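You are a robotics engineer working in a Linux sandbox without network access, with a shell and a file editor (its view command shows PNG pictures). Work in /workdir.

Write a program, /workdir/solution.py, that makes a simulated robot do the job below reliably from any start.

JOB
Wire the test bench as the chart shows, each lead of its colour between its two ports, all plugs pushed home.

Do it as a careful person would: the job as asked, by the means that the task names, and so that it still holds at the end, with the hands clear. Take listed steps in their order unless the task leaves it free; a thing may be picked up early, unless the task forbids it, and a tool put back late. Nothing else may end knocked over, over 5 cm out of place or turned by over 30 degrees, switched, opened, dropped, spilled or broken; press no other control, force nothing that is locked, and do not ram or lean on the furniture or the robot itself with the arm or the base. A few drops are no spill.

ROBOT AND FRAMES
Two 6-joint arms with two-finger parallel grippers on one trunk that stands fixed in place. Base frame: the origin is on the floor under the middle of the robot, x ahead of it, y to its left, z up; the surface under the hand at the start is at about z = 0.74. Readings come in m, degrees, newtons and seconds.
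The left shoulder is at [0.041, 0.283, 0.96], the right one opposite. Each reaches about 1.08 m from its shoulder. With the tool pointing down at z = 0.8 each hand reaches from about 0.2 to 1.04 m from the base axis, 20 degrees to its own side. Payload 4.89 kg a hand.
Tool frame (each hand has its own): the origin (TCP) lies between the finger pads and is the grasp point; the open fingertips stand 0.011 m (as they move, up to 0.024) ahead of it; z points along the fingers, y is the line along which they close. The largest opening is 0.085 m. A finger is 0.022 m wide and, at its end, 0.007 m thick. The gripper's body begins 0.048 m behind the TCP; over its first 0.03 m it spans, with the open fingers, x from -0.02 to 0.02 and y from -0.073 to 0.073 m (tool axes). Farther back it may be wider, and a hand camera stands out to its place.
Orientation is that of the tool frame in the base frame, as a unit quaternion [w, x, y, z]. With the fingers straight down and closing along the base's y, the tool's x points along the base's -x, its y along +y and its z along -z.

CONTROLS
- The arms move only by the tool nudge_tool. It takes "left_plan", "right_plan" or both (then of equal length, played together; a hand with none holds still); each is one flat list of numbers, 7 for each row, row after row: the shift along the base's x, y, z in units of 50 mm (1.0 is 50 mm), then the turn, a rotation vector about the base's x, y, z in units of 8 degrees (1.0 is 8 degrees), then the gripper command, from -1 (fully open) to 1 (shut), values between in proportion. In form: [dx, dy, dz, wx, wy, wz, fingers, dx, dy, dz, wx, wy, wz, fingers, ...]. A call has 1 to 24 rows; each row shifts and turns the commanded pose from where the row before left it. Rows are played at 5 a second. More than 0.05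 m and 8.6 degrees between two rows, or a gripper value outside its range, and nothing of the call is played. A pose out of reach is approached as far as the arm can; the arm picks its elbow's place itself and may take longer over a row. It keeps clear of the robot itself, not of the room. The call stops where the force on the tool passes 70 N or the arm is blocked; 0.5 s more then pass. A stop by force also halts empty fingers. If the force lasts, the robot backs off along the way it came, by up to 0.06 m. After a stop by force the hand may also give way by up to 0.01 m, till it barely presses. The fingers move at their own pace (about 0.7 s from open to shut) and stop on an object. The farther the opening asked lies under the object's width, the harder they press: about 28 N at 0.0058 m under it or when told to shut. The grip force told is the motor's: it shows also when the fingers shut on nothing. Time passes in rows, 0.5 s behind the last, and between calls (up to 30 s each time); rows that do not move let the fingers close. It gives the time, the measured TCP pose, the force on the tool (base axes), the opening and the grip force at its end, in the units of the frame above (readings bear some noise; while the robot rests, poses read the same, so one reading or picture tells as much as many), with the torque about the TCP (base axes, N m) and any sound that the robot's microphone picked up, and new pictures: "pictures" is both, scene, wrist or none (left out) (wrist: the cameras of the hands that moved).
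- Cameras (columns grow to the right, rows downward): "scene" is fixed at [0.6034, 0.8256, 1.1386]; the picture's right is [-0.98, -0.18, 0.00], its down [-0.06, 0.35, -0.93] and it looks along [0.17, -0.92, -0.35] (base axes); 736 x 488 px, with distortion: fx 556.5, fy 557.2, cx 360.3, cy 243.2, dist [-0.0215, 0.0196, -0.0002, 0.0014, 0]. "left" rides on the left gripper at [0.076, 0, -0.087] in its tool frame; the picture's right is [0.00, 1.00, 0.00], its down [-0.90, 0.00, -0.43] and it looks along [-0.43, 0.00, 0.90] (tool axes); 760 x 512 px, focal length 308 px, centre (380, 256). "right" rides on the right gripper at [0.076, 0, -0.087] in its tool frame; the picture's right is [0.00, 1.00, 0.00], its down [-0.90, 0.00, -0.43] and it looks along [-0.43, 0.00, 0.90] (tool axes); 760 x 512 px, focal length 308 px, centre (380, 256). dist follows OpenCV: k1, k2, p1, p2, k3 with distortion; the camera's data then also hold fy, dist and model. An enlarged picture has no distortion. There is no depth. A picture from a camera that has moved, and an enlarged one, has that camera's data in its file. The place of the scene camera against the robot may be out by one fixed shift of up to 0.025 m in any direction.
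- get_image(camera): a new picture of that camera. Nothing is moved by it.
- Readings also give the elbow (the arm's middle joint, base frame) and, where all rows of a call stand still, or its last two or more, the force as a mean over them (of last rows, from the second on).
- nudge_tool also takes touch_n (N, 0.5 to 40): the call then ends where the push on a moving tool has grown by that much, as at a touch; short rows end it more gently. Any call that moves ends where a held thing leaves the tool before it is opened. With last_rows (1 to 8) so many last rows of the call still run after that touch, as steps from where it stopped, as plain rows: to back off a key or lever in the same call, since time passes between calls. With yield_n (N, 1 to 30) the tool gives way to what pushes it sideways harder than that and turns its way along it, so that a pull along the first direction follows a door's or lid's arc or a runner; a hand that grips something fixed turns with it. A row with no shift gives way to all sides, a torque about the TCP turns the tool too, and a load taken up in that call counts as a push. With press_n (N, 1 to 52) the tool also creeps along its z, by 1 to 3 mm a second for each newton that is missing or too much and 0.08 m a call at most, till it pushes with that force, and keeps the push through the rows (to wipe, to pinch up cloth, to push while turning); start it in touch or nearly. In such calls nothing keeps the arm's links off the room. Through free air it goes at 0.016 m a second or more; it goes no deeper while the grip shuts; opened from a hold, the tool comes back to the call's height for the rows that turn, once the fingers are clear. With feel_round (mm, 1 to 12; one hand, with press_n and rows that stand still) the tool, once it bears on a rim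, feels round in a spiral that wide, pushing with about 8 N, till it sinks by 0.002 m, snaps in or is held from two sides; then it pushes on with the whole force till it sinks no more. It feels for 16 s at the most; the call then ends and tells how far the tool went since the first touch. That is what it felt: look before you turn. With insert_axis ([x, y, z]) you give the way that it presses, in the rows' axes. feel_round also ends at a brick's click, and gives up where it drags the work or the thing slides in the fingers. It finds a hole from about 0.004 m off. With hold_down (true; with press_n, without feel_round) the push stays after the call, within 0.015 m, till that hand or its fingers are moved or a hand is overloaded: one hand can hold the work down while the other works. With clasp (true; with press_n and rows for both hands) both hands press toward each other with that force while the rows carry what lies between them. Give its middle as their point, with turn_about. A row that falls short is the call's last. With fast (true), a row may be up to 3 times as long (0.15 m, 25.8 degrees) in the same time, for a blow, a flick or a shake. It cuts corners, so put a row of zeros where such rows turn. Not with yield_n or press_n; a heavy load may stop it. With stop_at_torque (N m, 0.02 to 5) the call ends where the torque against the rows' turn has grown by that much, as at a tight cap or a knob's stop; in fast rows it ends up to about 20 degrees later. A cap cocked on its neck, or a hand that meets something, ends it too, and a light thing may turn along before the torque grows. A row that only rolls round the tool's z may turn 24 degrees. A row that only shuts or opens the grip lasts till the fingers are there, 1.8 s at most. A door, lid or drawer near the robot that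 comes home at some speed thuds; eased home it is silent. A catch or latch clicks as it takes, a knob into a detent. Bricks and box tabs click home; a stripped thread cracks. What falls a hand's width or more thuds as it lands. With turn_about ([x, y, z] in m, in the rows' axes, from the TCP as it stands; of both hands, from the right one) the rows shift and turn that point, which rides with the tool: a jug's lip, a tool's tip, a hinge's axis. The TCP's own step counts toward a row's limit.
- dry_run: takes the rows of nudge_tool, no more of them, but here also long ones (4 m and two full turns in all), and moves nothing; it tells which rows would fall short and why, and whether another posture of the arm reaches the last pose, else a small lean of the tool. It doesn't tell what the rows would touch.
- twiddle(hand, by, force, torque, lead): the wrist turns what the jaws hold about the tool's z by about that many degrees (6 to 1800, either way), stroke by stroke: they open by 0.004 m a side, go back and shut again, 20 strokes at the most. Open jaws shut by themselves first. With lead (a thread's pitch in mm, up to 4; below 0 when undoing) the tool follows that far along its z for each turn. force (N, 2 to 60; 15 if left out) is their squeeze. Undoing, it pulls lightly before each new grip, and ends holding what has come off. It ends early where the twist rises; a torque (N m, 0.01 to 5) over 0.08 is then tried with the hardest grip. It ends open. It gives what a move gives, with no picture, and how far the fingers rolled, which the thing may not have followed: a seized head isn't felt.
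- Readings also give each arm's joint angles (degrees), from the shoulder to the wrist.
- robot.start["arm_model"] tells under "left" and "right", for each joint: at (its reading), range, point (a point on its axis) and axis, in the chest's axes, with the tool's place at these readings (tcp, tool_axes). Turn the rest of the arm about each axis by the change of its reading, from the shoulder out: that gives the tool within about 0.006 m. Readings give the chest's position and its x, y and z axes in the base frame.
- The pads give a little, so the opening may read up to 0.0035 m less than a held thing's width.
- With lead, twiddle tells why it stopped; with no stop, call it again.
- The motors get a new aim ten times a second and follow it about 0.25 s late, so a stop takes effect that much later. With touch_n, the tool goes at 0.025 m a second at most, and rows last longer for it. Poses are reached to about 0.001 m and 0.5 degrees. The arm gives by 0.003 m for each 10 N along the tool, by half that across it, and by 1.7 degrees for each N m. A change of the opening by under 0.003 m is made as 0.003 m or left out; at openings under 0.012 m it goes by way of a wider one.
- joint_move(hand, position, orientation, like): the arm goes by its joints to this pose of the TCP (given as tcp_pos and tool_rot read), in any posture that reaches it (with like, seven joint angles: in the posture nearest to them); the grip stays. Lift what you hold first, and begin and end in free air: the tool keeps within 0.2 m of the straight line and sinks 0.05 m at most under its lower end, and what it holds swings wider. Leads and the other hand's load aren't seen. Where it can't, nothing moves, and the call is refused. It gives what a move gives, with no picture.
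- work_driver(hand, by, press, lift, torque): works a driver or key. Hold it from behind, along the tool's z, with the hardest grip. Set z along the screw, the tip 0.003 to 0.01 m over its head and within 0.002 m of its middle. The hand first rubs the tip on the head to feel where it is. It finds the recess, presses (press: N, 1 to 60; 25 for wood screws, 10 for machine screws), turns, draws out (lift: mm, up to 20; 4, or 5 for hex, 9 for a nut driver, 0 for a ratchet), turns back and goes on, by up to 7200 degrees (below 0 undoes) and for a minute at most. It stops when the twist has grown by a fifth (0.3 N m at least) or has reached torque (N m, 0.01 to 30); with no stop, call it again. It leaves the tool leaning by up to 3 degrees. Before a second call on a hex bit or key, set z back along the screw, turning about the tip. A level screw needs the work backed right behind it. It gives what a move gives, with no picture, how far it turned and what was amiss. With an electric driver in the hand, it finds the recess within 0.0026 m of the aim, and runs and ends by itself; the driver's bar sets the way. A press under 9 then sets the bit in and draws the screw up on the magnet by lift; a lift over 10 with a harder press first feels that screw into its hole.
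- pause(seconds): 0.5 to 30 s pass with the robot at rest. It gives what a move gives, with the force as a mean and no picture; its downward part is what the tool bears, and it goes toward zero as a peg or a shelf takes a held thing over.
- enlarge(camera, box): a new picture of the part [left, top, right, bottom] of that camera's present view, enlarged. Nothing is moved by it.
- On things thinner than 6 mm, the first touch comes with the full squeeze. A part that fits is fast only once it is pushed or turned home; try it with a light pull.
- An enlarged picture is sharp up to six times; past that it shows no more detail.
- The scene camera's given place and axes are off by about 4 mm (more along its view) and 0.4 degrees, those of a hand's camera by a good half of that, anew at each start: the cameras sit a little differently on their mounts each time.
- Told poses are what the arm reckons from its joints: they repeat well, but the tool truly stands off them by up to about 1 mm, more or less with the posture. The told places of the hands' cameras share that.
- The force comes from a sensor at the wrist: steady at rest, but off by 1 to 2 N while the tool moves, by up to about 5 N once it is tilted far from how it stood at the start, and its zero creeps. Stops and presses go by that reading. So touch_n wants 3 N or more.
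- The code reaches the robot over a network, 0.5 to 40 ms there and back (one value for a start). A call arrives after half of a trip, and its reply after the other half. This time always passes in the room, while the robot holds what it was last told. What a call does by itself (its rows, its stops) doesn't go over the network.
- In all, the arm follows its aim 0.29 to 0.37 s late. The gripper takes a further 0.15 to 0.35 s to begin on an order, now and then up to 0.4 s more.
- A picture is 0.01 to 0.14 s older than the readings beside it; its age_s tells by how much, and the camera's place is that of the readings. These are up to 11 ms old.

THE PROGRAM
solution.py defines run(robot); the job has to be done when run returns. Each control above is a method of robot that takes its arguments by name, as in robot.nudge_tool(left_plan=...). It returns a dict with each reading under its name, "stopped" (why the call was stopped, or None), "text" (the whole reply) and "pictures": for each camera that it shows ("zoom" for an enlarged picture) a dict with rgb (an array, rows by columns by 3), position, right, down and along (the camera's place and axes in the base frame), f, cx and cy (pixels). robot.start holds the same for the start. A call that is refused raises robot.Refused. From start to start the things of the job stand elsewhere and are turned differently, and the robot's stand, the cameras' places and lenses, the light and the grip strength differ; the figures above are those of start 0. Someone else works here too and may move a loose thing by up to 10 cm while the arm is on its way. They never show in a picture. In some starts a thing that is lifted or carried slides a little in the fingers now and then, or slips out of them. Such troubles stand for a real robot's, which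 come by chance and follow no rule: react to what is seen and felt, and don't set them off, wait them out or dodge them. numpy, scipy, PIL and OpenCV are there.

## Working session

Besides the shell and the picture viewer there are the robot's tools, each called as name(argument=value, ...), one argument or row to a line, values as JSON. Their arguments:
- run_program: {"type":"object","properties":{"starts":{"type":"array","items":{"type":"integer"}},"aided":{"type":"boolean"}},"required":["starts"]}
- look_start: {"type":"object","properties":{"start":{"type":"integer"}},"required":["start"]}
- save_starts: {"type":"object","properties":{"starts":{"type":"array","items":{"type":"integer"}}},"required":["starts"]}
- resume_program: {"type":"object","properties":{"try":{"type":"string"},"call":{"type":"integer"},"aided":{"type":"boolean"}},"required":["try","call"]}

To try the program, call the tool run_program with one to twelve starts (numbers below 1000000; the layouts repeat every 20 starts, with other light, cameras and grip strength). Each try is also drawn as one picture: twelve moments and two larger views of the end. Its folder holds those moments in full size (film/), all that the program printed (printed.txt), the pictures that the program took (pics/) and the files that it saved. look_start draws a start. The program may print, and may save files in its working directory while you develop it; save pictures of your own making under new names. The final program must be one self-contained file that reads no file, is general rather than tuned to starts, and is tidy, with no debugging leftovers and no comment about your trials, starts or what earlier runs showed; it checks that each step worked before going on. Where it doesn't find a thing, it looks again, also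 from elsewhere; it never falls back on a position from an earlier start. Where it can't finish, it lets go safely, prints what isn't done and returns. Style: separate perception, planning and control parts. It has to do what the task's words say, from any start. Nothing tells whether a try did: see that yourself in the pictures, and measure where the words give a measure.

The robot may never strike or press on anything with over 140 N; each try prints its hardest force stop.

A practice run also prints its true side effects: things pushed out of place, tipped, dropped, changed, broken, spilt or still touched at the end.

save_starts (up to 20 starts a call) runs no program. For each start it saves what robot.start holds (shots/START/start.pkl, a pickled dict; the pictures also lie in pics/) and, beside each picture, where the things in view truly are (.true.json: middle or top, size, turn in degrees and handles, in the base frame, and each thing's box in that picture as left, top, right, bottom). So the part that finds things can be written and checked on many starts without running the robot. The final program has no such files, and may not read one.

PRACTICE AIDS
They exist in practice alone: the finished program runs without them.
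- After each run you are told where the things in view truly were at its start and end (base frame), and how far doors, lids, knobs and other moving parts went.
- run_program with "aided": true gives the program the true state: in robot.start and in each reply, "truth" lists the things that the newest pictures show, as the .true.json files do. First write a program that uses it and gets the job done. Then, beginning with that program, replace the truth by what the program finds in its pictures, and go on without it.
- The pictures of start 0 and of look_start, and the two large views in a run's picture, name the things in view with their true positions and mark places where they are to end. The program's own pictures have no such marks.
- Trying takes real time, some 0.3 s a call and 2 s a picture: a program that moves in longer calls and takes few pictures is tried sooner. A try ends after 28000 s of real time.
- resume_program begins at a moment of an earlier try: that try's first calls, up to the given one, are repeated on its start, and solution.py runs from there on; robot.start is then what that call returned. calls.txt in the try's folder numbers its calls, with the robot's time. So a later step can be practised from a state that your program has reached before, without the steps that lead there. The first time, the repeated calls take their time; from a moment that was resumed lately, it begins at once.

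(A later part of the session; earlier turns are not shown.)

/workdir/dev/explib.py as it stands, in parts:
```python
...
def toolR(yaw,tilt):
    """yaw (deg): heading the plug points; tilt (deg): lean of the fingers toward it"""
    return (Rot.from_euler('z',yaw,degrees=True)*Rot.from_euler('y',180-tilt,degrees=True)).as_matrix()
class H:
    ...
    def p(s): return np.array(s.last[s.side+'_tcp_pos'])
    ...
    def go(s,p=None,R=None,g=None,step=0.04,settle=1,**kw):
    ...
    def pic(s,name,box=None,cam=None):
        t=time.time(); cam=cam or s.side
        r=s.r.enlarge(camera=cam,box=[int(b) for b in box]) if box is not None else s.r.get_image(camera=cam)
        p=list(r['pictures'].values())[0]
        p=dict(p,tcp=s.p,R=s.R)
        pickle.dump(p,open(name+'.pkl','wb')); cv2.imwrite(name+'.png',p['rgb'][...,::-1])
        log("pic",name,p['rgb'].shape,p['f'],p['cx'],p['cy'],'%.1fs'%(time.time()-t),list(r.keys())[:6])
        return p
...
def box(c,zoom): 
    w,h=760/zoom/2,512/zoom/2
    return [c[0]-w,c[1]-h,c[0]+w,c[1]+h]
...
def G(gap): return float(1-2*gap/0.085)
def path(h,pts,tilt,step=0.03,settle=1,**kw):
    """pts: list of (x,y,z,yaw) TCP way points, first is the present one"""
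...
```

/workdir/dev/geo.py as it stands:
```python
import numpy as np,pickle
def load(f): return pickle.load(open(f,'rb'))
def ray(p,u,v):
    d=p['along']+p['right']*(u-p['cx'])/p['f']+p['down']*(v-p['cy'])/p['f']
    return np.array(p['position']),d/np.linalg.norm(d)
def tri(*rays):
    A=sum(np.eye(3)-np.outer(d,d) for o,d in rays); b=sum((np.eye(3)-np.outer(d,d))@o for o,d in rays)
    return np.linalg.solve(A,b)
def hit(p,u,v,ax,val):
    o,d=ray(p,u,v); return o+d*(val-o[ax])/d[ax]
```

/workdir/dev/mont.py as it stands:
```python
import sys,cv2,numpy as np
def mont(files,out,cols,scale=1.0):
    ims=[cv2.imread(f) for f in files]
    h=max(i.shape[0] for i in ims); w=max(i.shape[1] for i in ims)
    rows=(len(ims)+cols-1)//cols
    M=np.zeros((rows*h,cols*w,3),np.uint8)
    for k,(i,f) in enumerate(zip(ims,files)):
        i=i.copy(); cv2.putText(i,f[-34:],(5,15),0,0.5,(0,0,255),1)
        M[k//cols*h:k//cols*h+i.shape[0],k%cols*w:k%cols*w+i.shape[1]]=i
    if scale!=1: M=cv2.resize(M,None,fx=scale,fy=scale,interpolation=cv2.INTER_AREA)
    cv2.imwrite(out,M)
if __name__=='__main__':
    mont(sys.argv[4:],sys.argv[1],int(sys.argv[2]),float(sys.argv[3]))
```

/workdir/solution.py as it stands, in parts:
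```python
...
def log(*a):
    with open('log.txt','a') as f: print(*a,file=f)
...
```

```bash
cd /workdir/runs/006_start0; grep RES log.txt | sed 's/RES//' | paste - - | cut -c1-200; python3 ../../dev/mont.py /tmp/a.png 3 0.6 nar0.png wide0.png test0.png nar_0_0_0_0.png wide_0_0_0_0.png test_0_0_0_0.png
```

```text
 nar (0, 0, 0, 0) e [ 0.2  0.3 -0.2] d [-1.5 -0.9 -0.5] [-24.6, 1.0, 1.3] []	   out [-1.1, 0.6, -0.4] 0.012 [] None
 nar (0, 1, 0, 0) e [-0.4 -0.2 -0.3] d [ 4.2 -0.2  0. ] [-7.2, 1.7, -0.1] []	   out [-1.1, 0.6, -0.2] 0.012 [] None
 nar (0, -1, 0, 0) e [-0.  -0.3 -0.4] d [4.1 0.4 1.5] [-8.8, -0.3, 3.4] []	   out [-1.0, 0.6, -0.3] 0.012 [] None
 nar (1, 0, 0, 0) e [-0.1  0.5  0.1] d [ 4.1 -0.7  0.4] [-7.9, 0.8, 1.2] []	   out [-1.0, 0.1, -0.2] 0.012 [] None
 nar (0, 2, 0, 0) e [-0.   0.   0.3] d [ 4.  -0.3 -0.4] [-7.7, 2.0, 0.9] []	   out [-0.5, 0.9, -0.3] 0.012 [] None
 nar (0, -2, 0, 0) e [-0.7  0.5  0.4] d [-0.9 -0.4 -0.4] [-25.0, 2.9, 2.4] []	   out [-0.9, 0.3, -0.6] 0.012 [] None
 nar (2, 0, 0, 0) e [0.5 0.6 0.4] d [ 4.7 -0.2  0.1] [-4.7, -0.2, 0.1] []	   out [-1.5, 0.3, -0.7] 0.012 [] None
 nar (0, 0, 5, 0) e [ 0.1  0.2 -0.2] d [4.8 0.  0. ] [-6.4, 0.5, -0.1] []	   out [-0.7, 0.3, -0.5] 0.012 [] None
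 nar (0, 0, -5, 0) e [-0.8  0.5  0.2] d [ 4.5 -0.5  0.4] [-10.1, 0.8, 3.5] []	   out [-0.9, 0.3, -0.4] 0.012 [] None
 nar (0, 0, 10, 0) e [-0.3  0.4 -0.6] d [ 4.8 -0.4 -0.3] [-6.9, 1.0, 0.5] []	   out [0.6, -0.4, 0.2] 0.012 [] None
 nar (0, 0, -10, 0) e [0.2 0.8 0.2] d [ 4.3 -0.6  0.9] [-5.9, 0.6, 0.6] []	   out [-0.7, 0.5, -1.0] 0.012 [] None
 nar (0, 0, 0, 5) e [-0.   0.5  0. ] d [ 4.3 -0.3 -0.2] [-6.0, 1.2, 1.4] []	   out [-0.5, 0.0, 0.1] 0.012 [] None
 nar (0, 3, 0, 0) e [ 0.6 -0.7 -0.5] d [ 5.7  0.  -0.1] [-1.4, 0.6, -0.1] []	   out [-0.6, 0.2, -0.2] 0.012 [] None
 nar (0, -3, 0, 0) e [-0.  -0.5 -0.6] d [-0.8  0.  -0.3] [-23.5, 2.3, 3.2] []	   out [-0.6, 0.6, 0.2] 0.012 [] None
 wide (0, 0, 0, 0) e [-0.1  0.2  1.8] d [-1.3 -0.1  4. ] [-33.8, 5.4, 6.4] []	   out [-1.0, 0.4, 0.1] 0.0161 [] None
 wide (0, 1, 0, 0) e [ 0.1 -0.3  0.1] d [-1.2  0.4  2. ] [-27.2, 2.8, 5.8] []	   out [-1.1, 0.0, 0.0] 0.0161 [] None
 wide (0, -1, 0, 0) e [-0.2  0.2  0.7] d [-1.2 -0.7  1.2] [-28.9, 2.4, 6.0] []	   out [-0.8, 0.0, -1.0] 0.0161 [] None
 wide (1, 0, 0, 0) e [-0.2 -0.2  0.5] d [-1.2 -0.3 -0.2] [-30.4, 2.5, 5.1] []	   out [-0.8, 0.1, -0.9] 0.0161 [] None
 wide (0, 2, 0, 0) e [ 0.2 -0.3  0.5] d [-1.1  0.3 -0.1] [-30.3, 3.0, 4.1] []	   out [-1.2, 0.3, -0.6] 0.0161 [] None
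 wide (0, -2, 0, 0) e [ 0.5  0.2 -1.3] d [-1.2 -0.4  0.2] [-26.1, 2.8, 2.2] []	   out [-0.4, 0.8, -0.3] 0.0161 [] None
 wide (2, 0, 0, 0) e [0.4 0.1 0. ] d [-1.3 -0.3  0.2] [-27.0, 2.9, 3.9] []	   out [-0.8, 0.2, 0.5] 0.0161 [] None
 wide (0, 0, 5, 0) e [ 0.1  0.3 -0. ] d [-1.5  0.2 -0.7] [-26.6, 4.9, 2.0] []	   out [-0.4, 0.6, 0.1] 0.0161 [] None
 wide (0, 0, -5, 0) e [-0.7  0.1  0.5] d [-0.9  0.1  0.7] [-27.2, 2.8, 5.1] []	   out [0.0, 0.3, -0.3] 0.0161 [] None
 wide (0, 0, 10, 0) e [-0.6 -0.1 -0.4] d [-1.7 -0.3  0.8] [-28.2, 3.4, 4.3] []	   out [-0.6, -0.1, -0.2] 0.0161 [] None
 wide (0, 0, -10, 0) e [0.1 0.1 0.2] d [-0.7  0.3  0.5] [-26.7, 3.1, 5.6] []	   out [-0.7, -0.1, -0.3] 0.0161 [] None
 wide (0, 0, 0, 5) e [0.1 0.1 0. ] d [-2.  -0.6  0.8] [-31.7, 3.8, 5.7] []	   out [-1.0, 0.0, -0.2] 0.0161 [] None
 wide (0, 3, 0, 0) e [-0.3 -0.8 -0.1] d [-1.2  0.  -0.1] [-30.8, 2.7, 3.7] []	   out [-1.0, 0.6, -0.6] 0.0161 [] None
 wide (0, -3, 0, 0) e [-0.2 -0.4 -0.5] d [-1.3 -0.8  0.9] [-26.5, 3.4, 4.3] []	   out [-0.3, 1.0, -0.5] 0.0161 [] None
 test (0, 0, 0, 0) e [-0.6 -0.4 -0.4] d [-0.6  0.4 -1.7] [-25.8, -3.2, -1.4] ['heard: snap']	   out [0.3, 0.9, -0.3] 0.0099 ['heard: pop'] None
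 test (0, 1, 0, 0) e [-0.1  0.3  0. ] d [-0.7  0.4 -1.9] [-25.1, -1.5, 0.0] ['heard: snap']	   out [0.1, 0.3, -0.1] 0.0099 ['heard: pop'] None
 test (0, -1, 0, 0) e [ 0.3 -0.4 -0.1] d [-0.6  0.  -0.1] [-27.1, -3.0, 3.5] ['heard: snap']	   out [0.4, 0.7, 0.0] 0.0099 ['heard: pop'] None
 test (1, 0, 0, 0) e [ 0.1 -0.6 -0.9] d [-0.6 -0.6 -1.2] [-25.4, -5.0, 0.0] ['heard: snap']	   out [0.8, 0.4, 0.1] 0.0099 ['heard: pop'] None
 test (0, 2, 0, 0) e [-0.2 -0.2  0. ] d [-0.1  0.2 -2. ] [-24.1, -1.3, 0.1] []	   out [0.4, 0.9, -0.4] 0.0099 [] None
 test (0, -2, 0, 0) e [-0.7 -0.5  0.1] d [ 2.2  0.1 -1.8] [-17.9, -1.1, 0.5] []	   out [0.5, 0.6, -0.1] 0.0099 [] None
 test (2, 0, 0, 0) e [ 0.3 -0.3  0.7] d [ 0.2 -0.4 -0.7] [-21.5, -0.9, 1.3] []	   out [0.7, 1.1, 0.3] 0.0099 [] None
 test (0, 0, 5, 0) e [-0.1  0.  -0. ] d [ 0.6 -0.1 -0.7] [-21.7, -1.5, 2.1] []	   out [0.4, -0.1, -0.1] 0.0099 [] None
 test (0, 0, -5, 0) e [-0.7  0.1 -0. ] d [ 1.9  0.  -2.8] [-16.7, -0.6, -1.8] []	   out [0.7, 1.0, 0.0] 0.0099 [] None
 test (0, 0, 10, 0) e [-0.4  0.3 -0.5] d [ 1.5  0.5 -0.9] [-21.3, -1.7, 2.3] []	   out [0.7, 0.4, -0.2] 0.0099 [] None
 test (0, 0, -10, 0) e [0.4 0.2 0.4] d [2.2 0.1 0.3] [-15.6, -0.8, 2.1] []	   out [0.3, 1.0, 0.3] 0.0099 [] None
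 test (0, 0, 0, 5) e [ 0.2 -0.2 -0.2] d [ 1.4  0.1 -0.1] [-20.3, -1.1, 3.5] []	   out [0.2, 0.6, 0.1] 0.0099 [] None
 test (0, 3, 0, 0) e [-0.2 -0.1 -0.5] d [ 2.4 -0.1  0.5] [-17.5, -0.7, 1.9] []	   out [0.3, 1.1, -0.1] 0.0099 [] None
 test (0, -3, 0, 0) e [ 0.1 -0.5 -0.8] d [1.9 0.  0.2] [-17.6, -1.2, 2.2] []	   out [0.4, 0.8, 0.3] 0.0099 [] None
```

View /tmp/a.png

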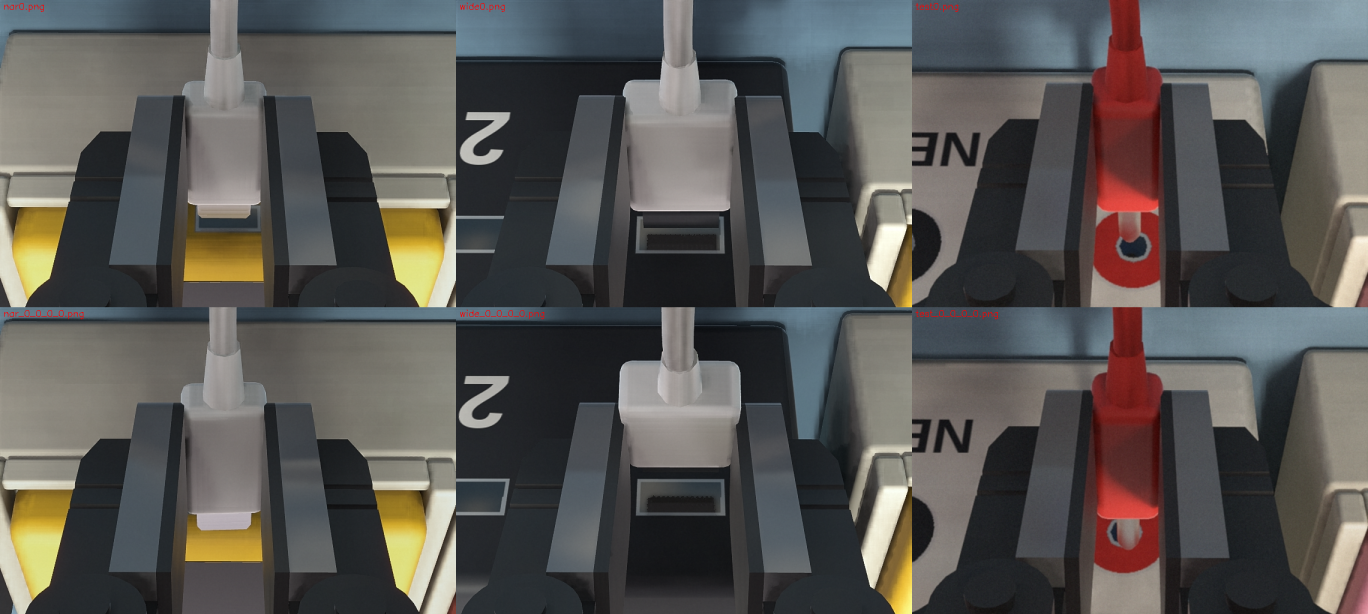

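```bash
cd /workdir
cat dev/explib.py > solution.py; cat >> solution.py <<'E'
CAM=np.array([0.076,0,-0.087])
def look(h,name,target,yaw,elev,dist,zoom=6):
    R=toolR(yaw,90-elev-25.55); ax=R@np.array([-0.4313,0,0.9022])
    h.go(np.array(target)-ax*dist-R@CAM,R,settle=2)
    return h.pic(name,box([380,256],zoom))
def run(robot):
    t=time.time()
    L=H(robot,'left'); R=H(robot,'right')
    L.pic('fl',box([380,340],2.4)); R.pic('fr',box([380,340],2.4))
    look(L,'wt',[0.72,0.348,0.744],5,90,0.18)
    look(L,'ws',[0.72,0.348,0.744],5,30,0.15)
    L.go(L.p+[0,0,0.05])
    look(L,'nt',[0.751,0.018,0.743],5,90,0.18)
    look(L,'ns',[0.751,0.018,0.743],5,30,0.15)
    look(L,'h1',[0.906,0.119,0.78],0,30,0.17)
    look(L,'p1',[0.906,0.193,0.78],0,30,0.17)
    look(L,'p2',[0.906,0.193,0.78],0,60,0.17)
    look(L,'h2',[0.906,0.119,0.78],0,60,0.17)
    L.go([0.65,0.2,1.0],toolR(0,0),g=G(0.02))
    look(R,'tt',[0.639,-0.169,0.744],0,90,0.18)
    look(R,'ts',[0.639,-0.169,0.744],0,30,0.15)
    R.go(R.p+[0,0,0.05])
    look(R,'s1',[0.906,-0.2255,0.78],0,30,0.17)
    look(R,'s2',[0.906,-0.2255,0.78],0,60,0.17)
    R.go([0.62,-0.3,1.0],toolR(0,0))
    look(R,'g1',[0.65,0.2,1.05],90,5,0.45,1.8)
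    L.go(R=toolR(90,0))
    R.pic('g2',box([380,256],1.8))
    L.go(g=-1,settle=3)
    R.pic('g3',box([380,256],1.8))
    R.pic('asp',[0,0,380,300])
    R.pic('asp2',[0,0,760,200])
    print(time.strftime('%X',time.gmtime(t)),time.strftime('%X'))
E
```

```text
(no output)
```

run_program(
  starts=[0,20,40],
)

```text
start 0: the program ran to its end; ended at 44 s after 38 calls; force stops 0; side effects: none; picture: runs/007_start0/film.png
truly, at the start (base frame, m): white charging lead middle [0.811, 0.204, 0.744]; wide plug middle [0.768, 0.365, 0.744], turned 15.0 degrees; narrow plug middle [0.863, 0.049, 0.745], turned -156.0 degrees; white charging lead middle [0.736, 0.182, 0.742]; wide plug middle [0.72, 0.348, 0.744], turned 5.0 degrees; narrow plug middle [0.751, 0.018, 0.743], turned -175.0 degrees; white charging lead middle [0.822, 0.045, 0.743]; wide plug middle [0.826, 0.21, 0.744], turned 5.0 degrees; narrow plug middle [0.801, -0.118, 0.743], turned 172.0 degrees; white charging lead middle [0.849, 0.101, 0.742]; wide plug middle [0.847, 0.268, 0.744], turned 1.0 degrees; narrow plug middle [0.853, -0.063, 0.743], turned -178.0 degrees; red test lead middle [0.638, -0.337, 0.743]; red test plug middle [0.639, -0.169, 0.744], turned 0.0 degrees; red test plug middle [0.637, -0.504, 0.744], turned 180.0 degrees; black test lead middle [0.737, -0.381, 0.743]
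truly, at the end (base frame, m): white charging lead middle [0.811, 0.204, 0.744]; wide plug middle [0.768, 0.365, 0.744], turned 15.0 degrees; narrow plug middle [0.863, 0.049, 0.745], turned -156.0 degrees; white charging lead middle [0.736, 0.182, 0.742]; wide plug middle [0.72, 0.348, 0.744], turned 5.0 degrees; narrow plug middle [0.751, 0.018, 0.743], turned -175.0 degrees; white charging lead middle [0.822, 0.045, 0.743]; wide plug middle [0.826, 0.21, 0.744], turned 5.0 degrees; narrow plug middle [0.801, -0.118, 0.743], turned 172.0 degrees; white charging lead middle [0.849, 0.101, 0.742]; wide plug middle [0.847, 0.268, 0.744], turned 1.0 degrees; narrow plug middle [0.853, -0.063, 0.743], turned -178.0 degrees; red test lead middle [0.638, -0.337, 0.743]; red test plug middle [0.639, -0.169, 0.744], turned 0.0 degrees; red test plug middle [0.637, -0.504, 0.744], turned 180.0 degrees; black test lead middle [0.737, -0.381, 0.743]
03:10:53 03:11:32

start 20: the program ran to its end; ended at 47 s after 38 calls; force stops 0; side effects: none; picture: runs/007_start20/film.png
truly, at the start (base frame, m): white charging lead middle [0.811, 0.204, 0.744]; wide plug middle [0.768, 0.365, 0.744], turned 15.0 degrees; narrow plug middle [0.863, 0.049, 0.745], turned -156.0 degrees; white charging lead middle [0.736, 0.182, 0.742]; wide plug middle [0.72, 0.348, 0.744], turned 5.0 degrees; narrow plug middle [0.751, 0.018, 0.743], turned -175.0 degrees; white charging lead middle [0.822, 0.045, 0.743]; wide plug middle [0.826, 0.21, 0.744], turned 5.0 degrees; narrow plug middle [0.801, -0.118, 0.743], turned 172.0 degrees; white charging lead middle [0.849, 0.101, 0.742]; wide plug middle [0.847, 0.268, 0.744], turned 1.0 degrees; narrow plug middle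 [0.853, -0.063, 0.743], turned -178.0 degrees; red test lead middle [0.638, -0.337, 0.743]; red test plug middle [0.639, -0.169, 0.744], turned 0.0 degrees; red test plug middle [0.637, -0.504, 0.744], turned 180.0 degrees; black test lead middle [0.737, -0.381, 0.743]
truly, at the end (base frame, m): white charging lead middle [0.811, 0.204, 0.744]; wide plug middle [0.768, 0.365, 0.744], turned 15.0 degrees; narrow plug middle [0.863, 0.049, 0.745], turned -156.0 degrees; white charging lead middle [0.736, 0.182, 0.742]; wide plug middle [0.72, 0.348, 0.744], turned 5.0 degrees; narrow plug middle [0.751, 0.018, 0.743], turned -175.0 degrees; white charging lead middle [0.822, 0.045, 0.743]; wide plug middle [0.826, 0.21, 0.744], turned 5.0 degrees; narrow plug middle [0.801, -0.118, 0.743], turned 172.0 degrees; white charging lead middle [0.849, 0.101, 0.742]; wide plug middle [0.847, 0.268, 0.744], turned 1.0 degrees; narrow plug middle [0.853, -0.063, 0.743], turned -178.0 degrees; red test lead middle [0.638, -0.337, 0.743]; red test plug middle [0.639, -0.169, 0.744], turned 0.0 degrees; red test plug middle [0.637, -0.504, 0.744], turned 180.0 degrees; black test lead middle [0.737, -0.381, 0.743]
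03:10:53 03:11:33

start 40: the program ran to its end; ended at 47 s after 38 calls; force stops 0; side effects: none; picture: runs/007_start40/film.png
truly, at the start (base frame, m): white charging lead middle [0.811, 0.204, 0.744]; wide plug middle [0.768, 0.365, 0.744], turned 15.0 degrees; narrow plug middle [0.863, 0.049, 0.745], turned -156.0 degrees; white charging lead middle [0.736, 0.182, 0.742]; wide plug middle [0.72, 0.348, 0.744], turned 5.0 degrees; narrow plug middle [0.751, 0.018, 0.743], turned -175.0 degrees; white charging lead middle [0.822, 0.045, 0.743]; wide plug middle [0.826, 0.21, 0.744], turned 5.0 degrees; narrow plug middle [0.801, -0.118, 0.743], turned 172.0 degrees; white charging lead middle [0.849, 0.101, 0.742]; wide plug middle [0.847, 0.268, 0.744], turned 1.0 degrees; narrow plug middle [0.853, -0.063, 0.743], turned -178.0 degrees; red test lead middle [0.638, -0.337, 0.743]; red test plug middle [0.639, -0.169, 0.744], turned 0.0 degrees; red test plug middle [0.637, -0.504, 0.744], turned 180.0 degrees; black test lead middle [0.737, -0.381, 0.743]
truly, at the end (base frame, m): white charging lead middle [0.811, 0.204, 0.744]; wide plug middle [0.768, 0.365, 0.744], turned 15.0 degrees; narrow plug middle [0.863, 0.049, 0.745], turned -156.0 degrees; white charging lead middle [0.736, 0.182, 0.742]; wide plug middle [0.72, 0.348, 0.744], turned 5.0 degrees; narrow plug middle [0.751, 0.018, 0.743], turned -175.0 degrees; white charging lead middle [0.822, 0.045, 0.743]; wide plug middle [0.826, 0.21, 0.744], turned 5.0 degrees; narrow plug middle [0.801, -0.118, 0.743], turned 172.0 degrees; white charging lead middle [0.849, 0.101, 0.742]; wide plug middle [0.847, 0.268, 0.744], turned 1.0 degrees; narrow plug middle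 [0.853, -0.063, 0.743], turned -178.0 degrees; red test lead middle [0.638, -0.337, 0.743]; red test plug middle [0.639, -0.169, 0.744], turned 0.0 degrees; red test plug middle [0.637, -0.504, 0.744], turned 180.0 degrees; black test lead middle [0.737, -0.381, 0.743]
03:10:53 03:11:33
```

```bash
cd /workdir; cd runs/007_start0; grep asp log.txt; python3 - <<'E'
import sys,cv2; sys.path.insert(0,'../../dev')
from geo import *
def rect(p,o,a,b,w,h,res=0.0001):
    A,B=np.meshgrid(np.arange(-w/2,w/2,res),np.arange(-h/2,h/2,res))
    D=np.array(o)+A[...,None]*a+B[...,None]*b-p['position']; z=D@p['along']
    im=cv2.remap(p['rgb'],(p['cx']+p['f']*(D@p['right'])/z).astype('f4'),(p['cy']+p['f']*(D@p['down'])/z).astype('f4'),cv2.INTER_CUBIC)
    for i in range(0,im.shape[1],10): im[:(12 if i%50==0 else 5),i]=(255,0,0)
    for i in range(0,im.shape[0],10): im[i,:(12 if i%50==0 else 5)]=(255,0,0)
    return im
def d(y): return np.array([np.cos(np.radians(y)),np.sin(np.radians(y)),0])
rows=[]
for n,c,y,w in [('w',[0.72,0.348,0.744],95,0.016),('n',[0.751,0.018,0.7433],95,0.012),('t',[0.639,-0.169,0.7445],90,0.01)]:
    t=rect(load(n+'t.pkl'),c,d(y),d(y-90),0.06,0.03)
    s=rect(load(n+'s.pkl'),np.array(c)-d(y-90)*0.002,d(y),np.array([0,0,-1.]),0.06,0.03)
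    k={'w':('h1',0.119),'n':('p1',0.193),'t':('s1',-0.2255)}[n]
    f=rect(load(k[0]+'.pkl'),[0.907,k[1],0.78],np.array([0,-1.,0]),np.array([0,0,-1.]),0.02,0.015,0.00005)
    rows.append(np.hstack([t[:300,:600],s[:300,:600],f[:300,:400]]))
cv2.imwrite('/tmp/a.png',np.vstack(rows)[...,::-1])
E
python3 ../../dev/mont.py /tmp/b.png 2 0.8 g1.png g2.png fl.png ../007_start20/fl.png
```

```text
pic asp (512, 760, 3) 526.5 648.5 436.9 0.7s ['stopped', 'text', '1.71 times; it has an f, cx and cy of its own', 'pictures']
pic asp2 (512, 760, 3) 308.5 380.0 256.0 0.8s ['stopped', 'text', '1.00 times; it has an f, cx and cy of its own', 'pictures']
```

View /tmp/a.png

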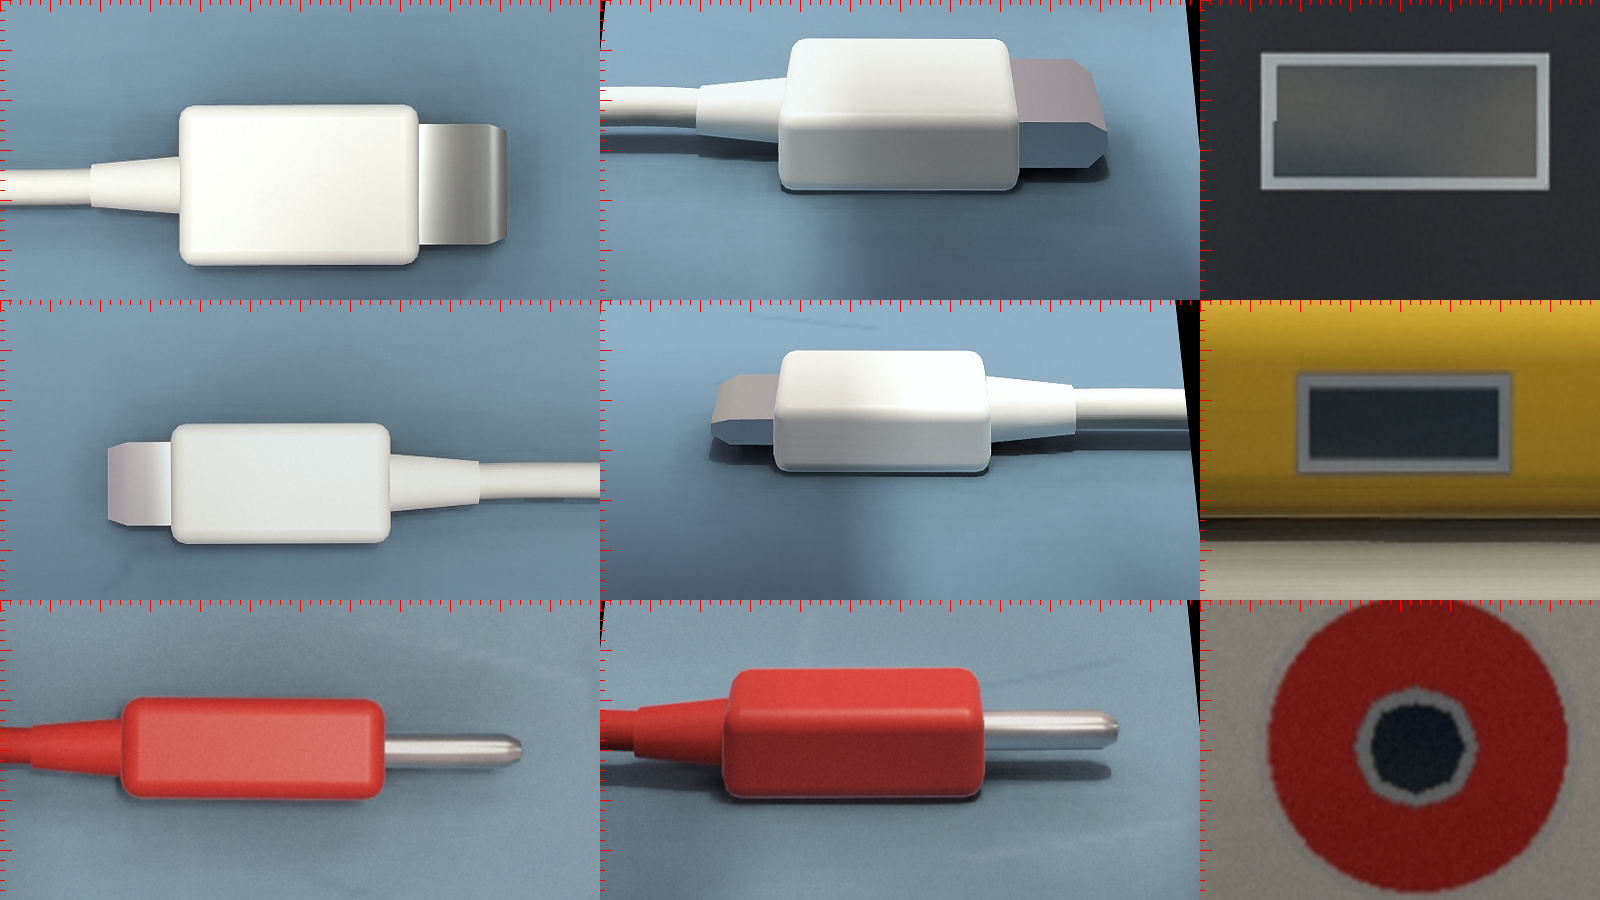

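View /tmp/b.png

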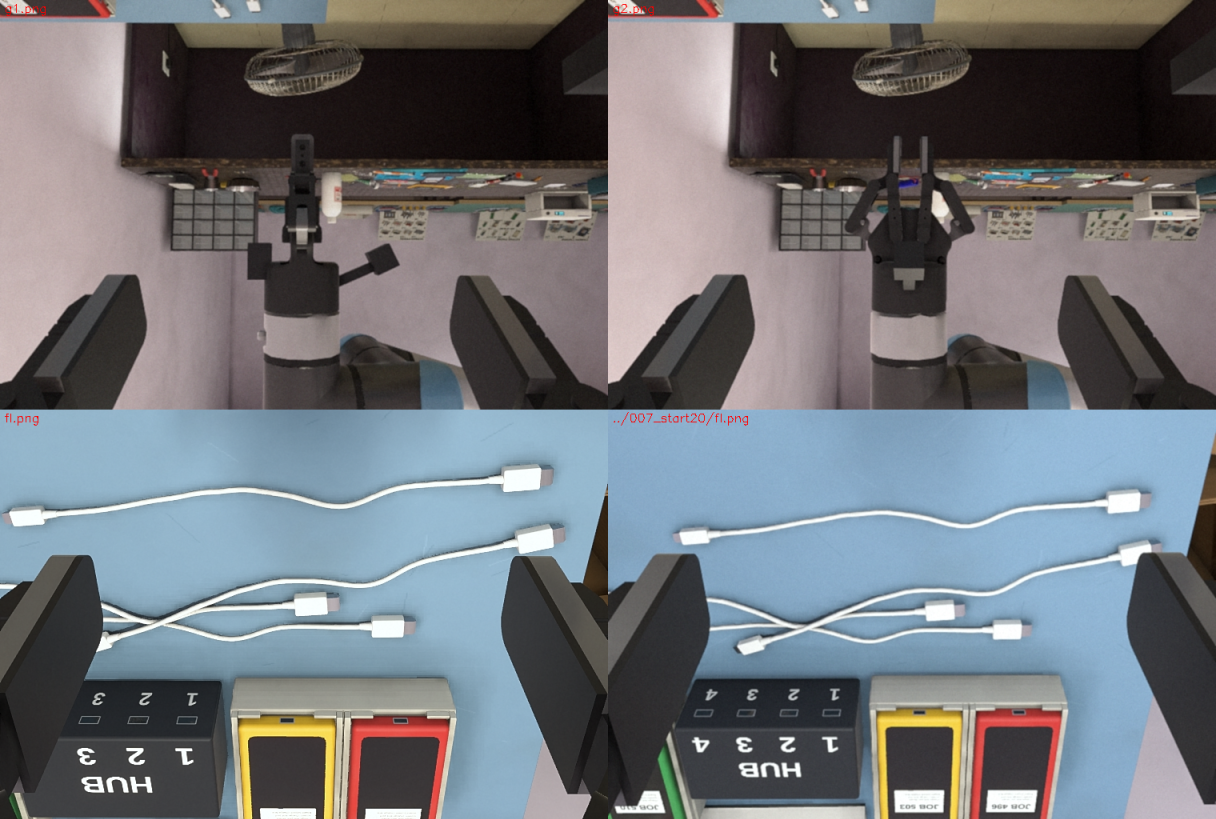

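```bash
cd /workdir
python3 - <<'E'
import pickle,numpy as np,cv2
for s in range(20):
    d=pickle.load(open(f'/workdir/shots/{s}/start.pkl','rb')); o=[]
    for c in ('left','right'):
        im=cv2.GaussianBlur(d['pictures'][c]['rgb'].astype('f4'),(0,0),1.5)[:300]+1
        a=np.log(im[...,2]/im[...,0]); g=np.log(im[...,1]/im[...,0])
        m=(a>0.2)&(g>0.08)&(im.sum(-1)>150)
        w=(a>-0.1)&(a<0.2)&(im.sum(-1)>250)
        o.append('%s a %s g %.2f | wall a %.2f g %.2f'%(np.median(im[m],0).round(),np.percentile(a[m],[2,50,98]).round(2),np.median(g[m]),np.median(a[w]),np.median(g[w])))
    print(s,*o)
E
```

```text
0 [143. 175. 196.] a [0.25 0.32 0.37] g 0.20 | wall a -0.07 g -0.06 [130. 151. 164.] a [0.21 0.24 0.29] g 0.15 | wall a -0.08 g -0.09
1 [153. 181. 200.] a [0.23 0.27 0.28] g 0.17 | wall a -0.04 g -0.02 [129. 155. 173.] a [0.22 0.3  0.32] g 0.19 | wall a -0.07 g -0.08
2 [118. 144. 159.] a [0.22 0.3  0.34] g 0.20 | wall a 0.07 g 0.06 [120. 149. 166.] a [0.23 0.33 0.37] g 0.21 | wall a -0.05 g -0.08
3 [116. 152. 180.] a [0.26 0.43 0.45] g 0.26 | wall a 0.02 g -0.03 [116. 151. 185.] a [0.29 0.48 0.5 ] g 0.27 | wall a 0.08 g -0.03
4 [ 96. 127. 152.] a [0.23 0.47 0.5 ] g 0.28 | wall a 0.05 g -0.02 [104. 136. 165.] a [0.23 0.47 0.5 ] g 0.28 | wall a 0.07 g -0.02
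5 [122. 157. 183.] a [0.23 0.41 0.43] g 0.25 | wall a 0.02 g -0.02 [144. 172. 197.] a [0.24 0.32 0.37] g 0.18 | wall a -0.03 g -0.09
6 [128. 159. 181.] a [0.25 0.35 0.39] g 0.22 | wall a -0.05 g -0.07 [102. 127. 149.] a [0.27 0.39 0.44] g 0.22 | wall a -0.00 g -0.07
7 [144. 179. 217.] a [0.28 0.41 0.42] g 0.22 | wall a 0.02 g -0.05 [131. 159. 187.] a [0.27 0.36 0.4 ] g 0.19 | wall a -0.00 g -0.08
8 [ 80. 105. 118.] a [0.26 0.38 0.44] g 0.27 | wall a -0.05 g -0.04 [118. 154. 180.] a [0.27 0.44 0.48] g 0.27 | wall a 0.05 g -0.01
9 [113. 157. 197.] a [0.24 0.55 0.61] g 0.33 | wall a -0.06 g 0.05 [129. 164. 194.] a [0.27 0.41 0.43] g 0.24 | wall a -0.00 g -0.04
10 [128. 156. 171.] a [0.23 0.3  0.34] g 0.20 | wall a 0.02 g 0.02 [140. 162. 173.] a [0.2  0.21 0.25] g 0.14 | wall a 0.14 g 0.09
11 [122. 157. 188.] a [0.24 0.43 0.44] g 0.25 | wall a 0.02 g -0.03 [132. 167. 197.] a [0.28 0.41 0.44] g 0.23 | wall a 0.01 g -0.05
12 [142. 176. 217.] a [0.27 0.43 0.47] g 0.22 | wall a 0.04 g -0.05 [157. 187. 218.] a [0.25 0.33 0.4 ] g 0.18 | wall a -0.02 g -0.09
13 [102. 131. 156.] a [0.25 0.43 0.45] g 0.25 | wall a -0.00 g -0.06 [ 93. 119. 141.] a [0.26 0.42 0.44] g 0.25 | wall a 0.01 g -0.06
14 [106. 136. 155.] a [0.27 0.38 0.41] g 0.25 | wall a -0.01 g 0.01 [109. 136. 154.] a [0.25 0.35 0.38] g 0.23 | wall a -0.06 g -0.07
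15 [135. 172. 205.] a [0.26 0.42 0.43] g 0.24 | wall a 0.02 g -0.04 [142. 174. 195.] a [0.26 0.32 0.36] g 0.20 | wall a -0.04 g -0.07
16 [130. 159. 181.] a [0.25 0.33 0.36] g 0.20 | wall a -0.06 g -0.09 [124. 154. 181.] a [0.26 0.38 0.41] g 0.21 | wall a -0.01 g -0.08
17 [122. 157. 183.] a [0.22 0.41 0.43] g 0.25 | wall a -0.00 g -0.05 [126. 162. 191.] a [0.22 0.43 0.46] g 0.26 | wall a 0.05 g -0.03
18 [144. 169. 184.] a [0.23 0.25 0.26] g 0.16 | wall a 0.01 g 0.02 [111. 130. 138.] a [0.2  0.22 0.23] g 0.16 | wall a 0.19 g 0.15
19 [108. 139. 163.] a [0.27 0.41 0.43] g 0.25 | wall a -0.04 g -0.07 [ 98. 124. 145.] a [0.26 0.4  0.44] g 0.25 | wall a -0.01 g -0.06
```

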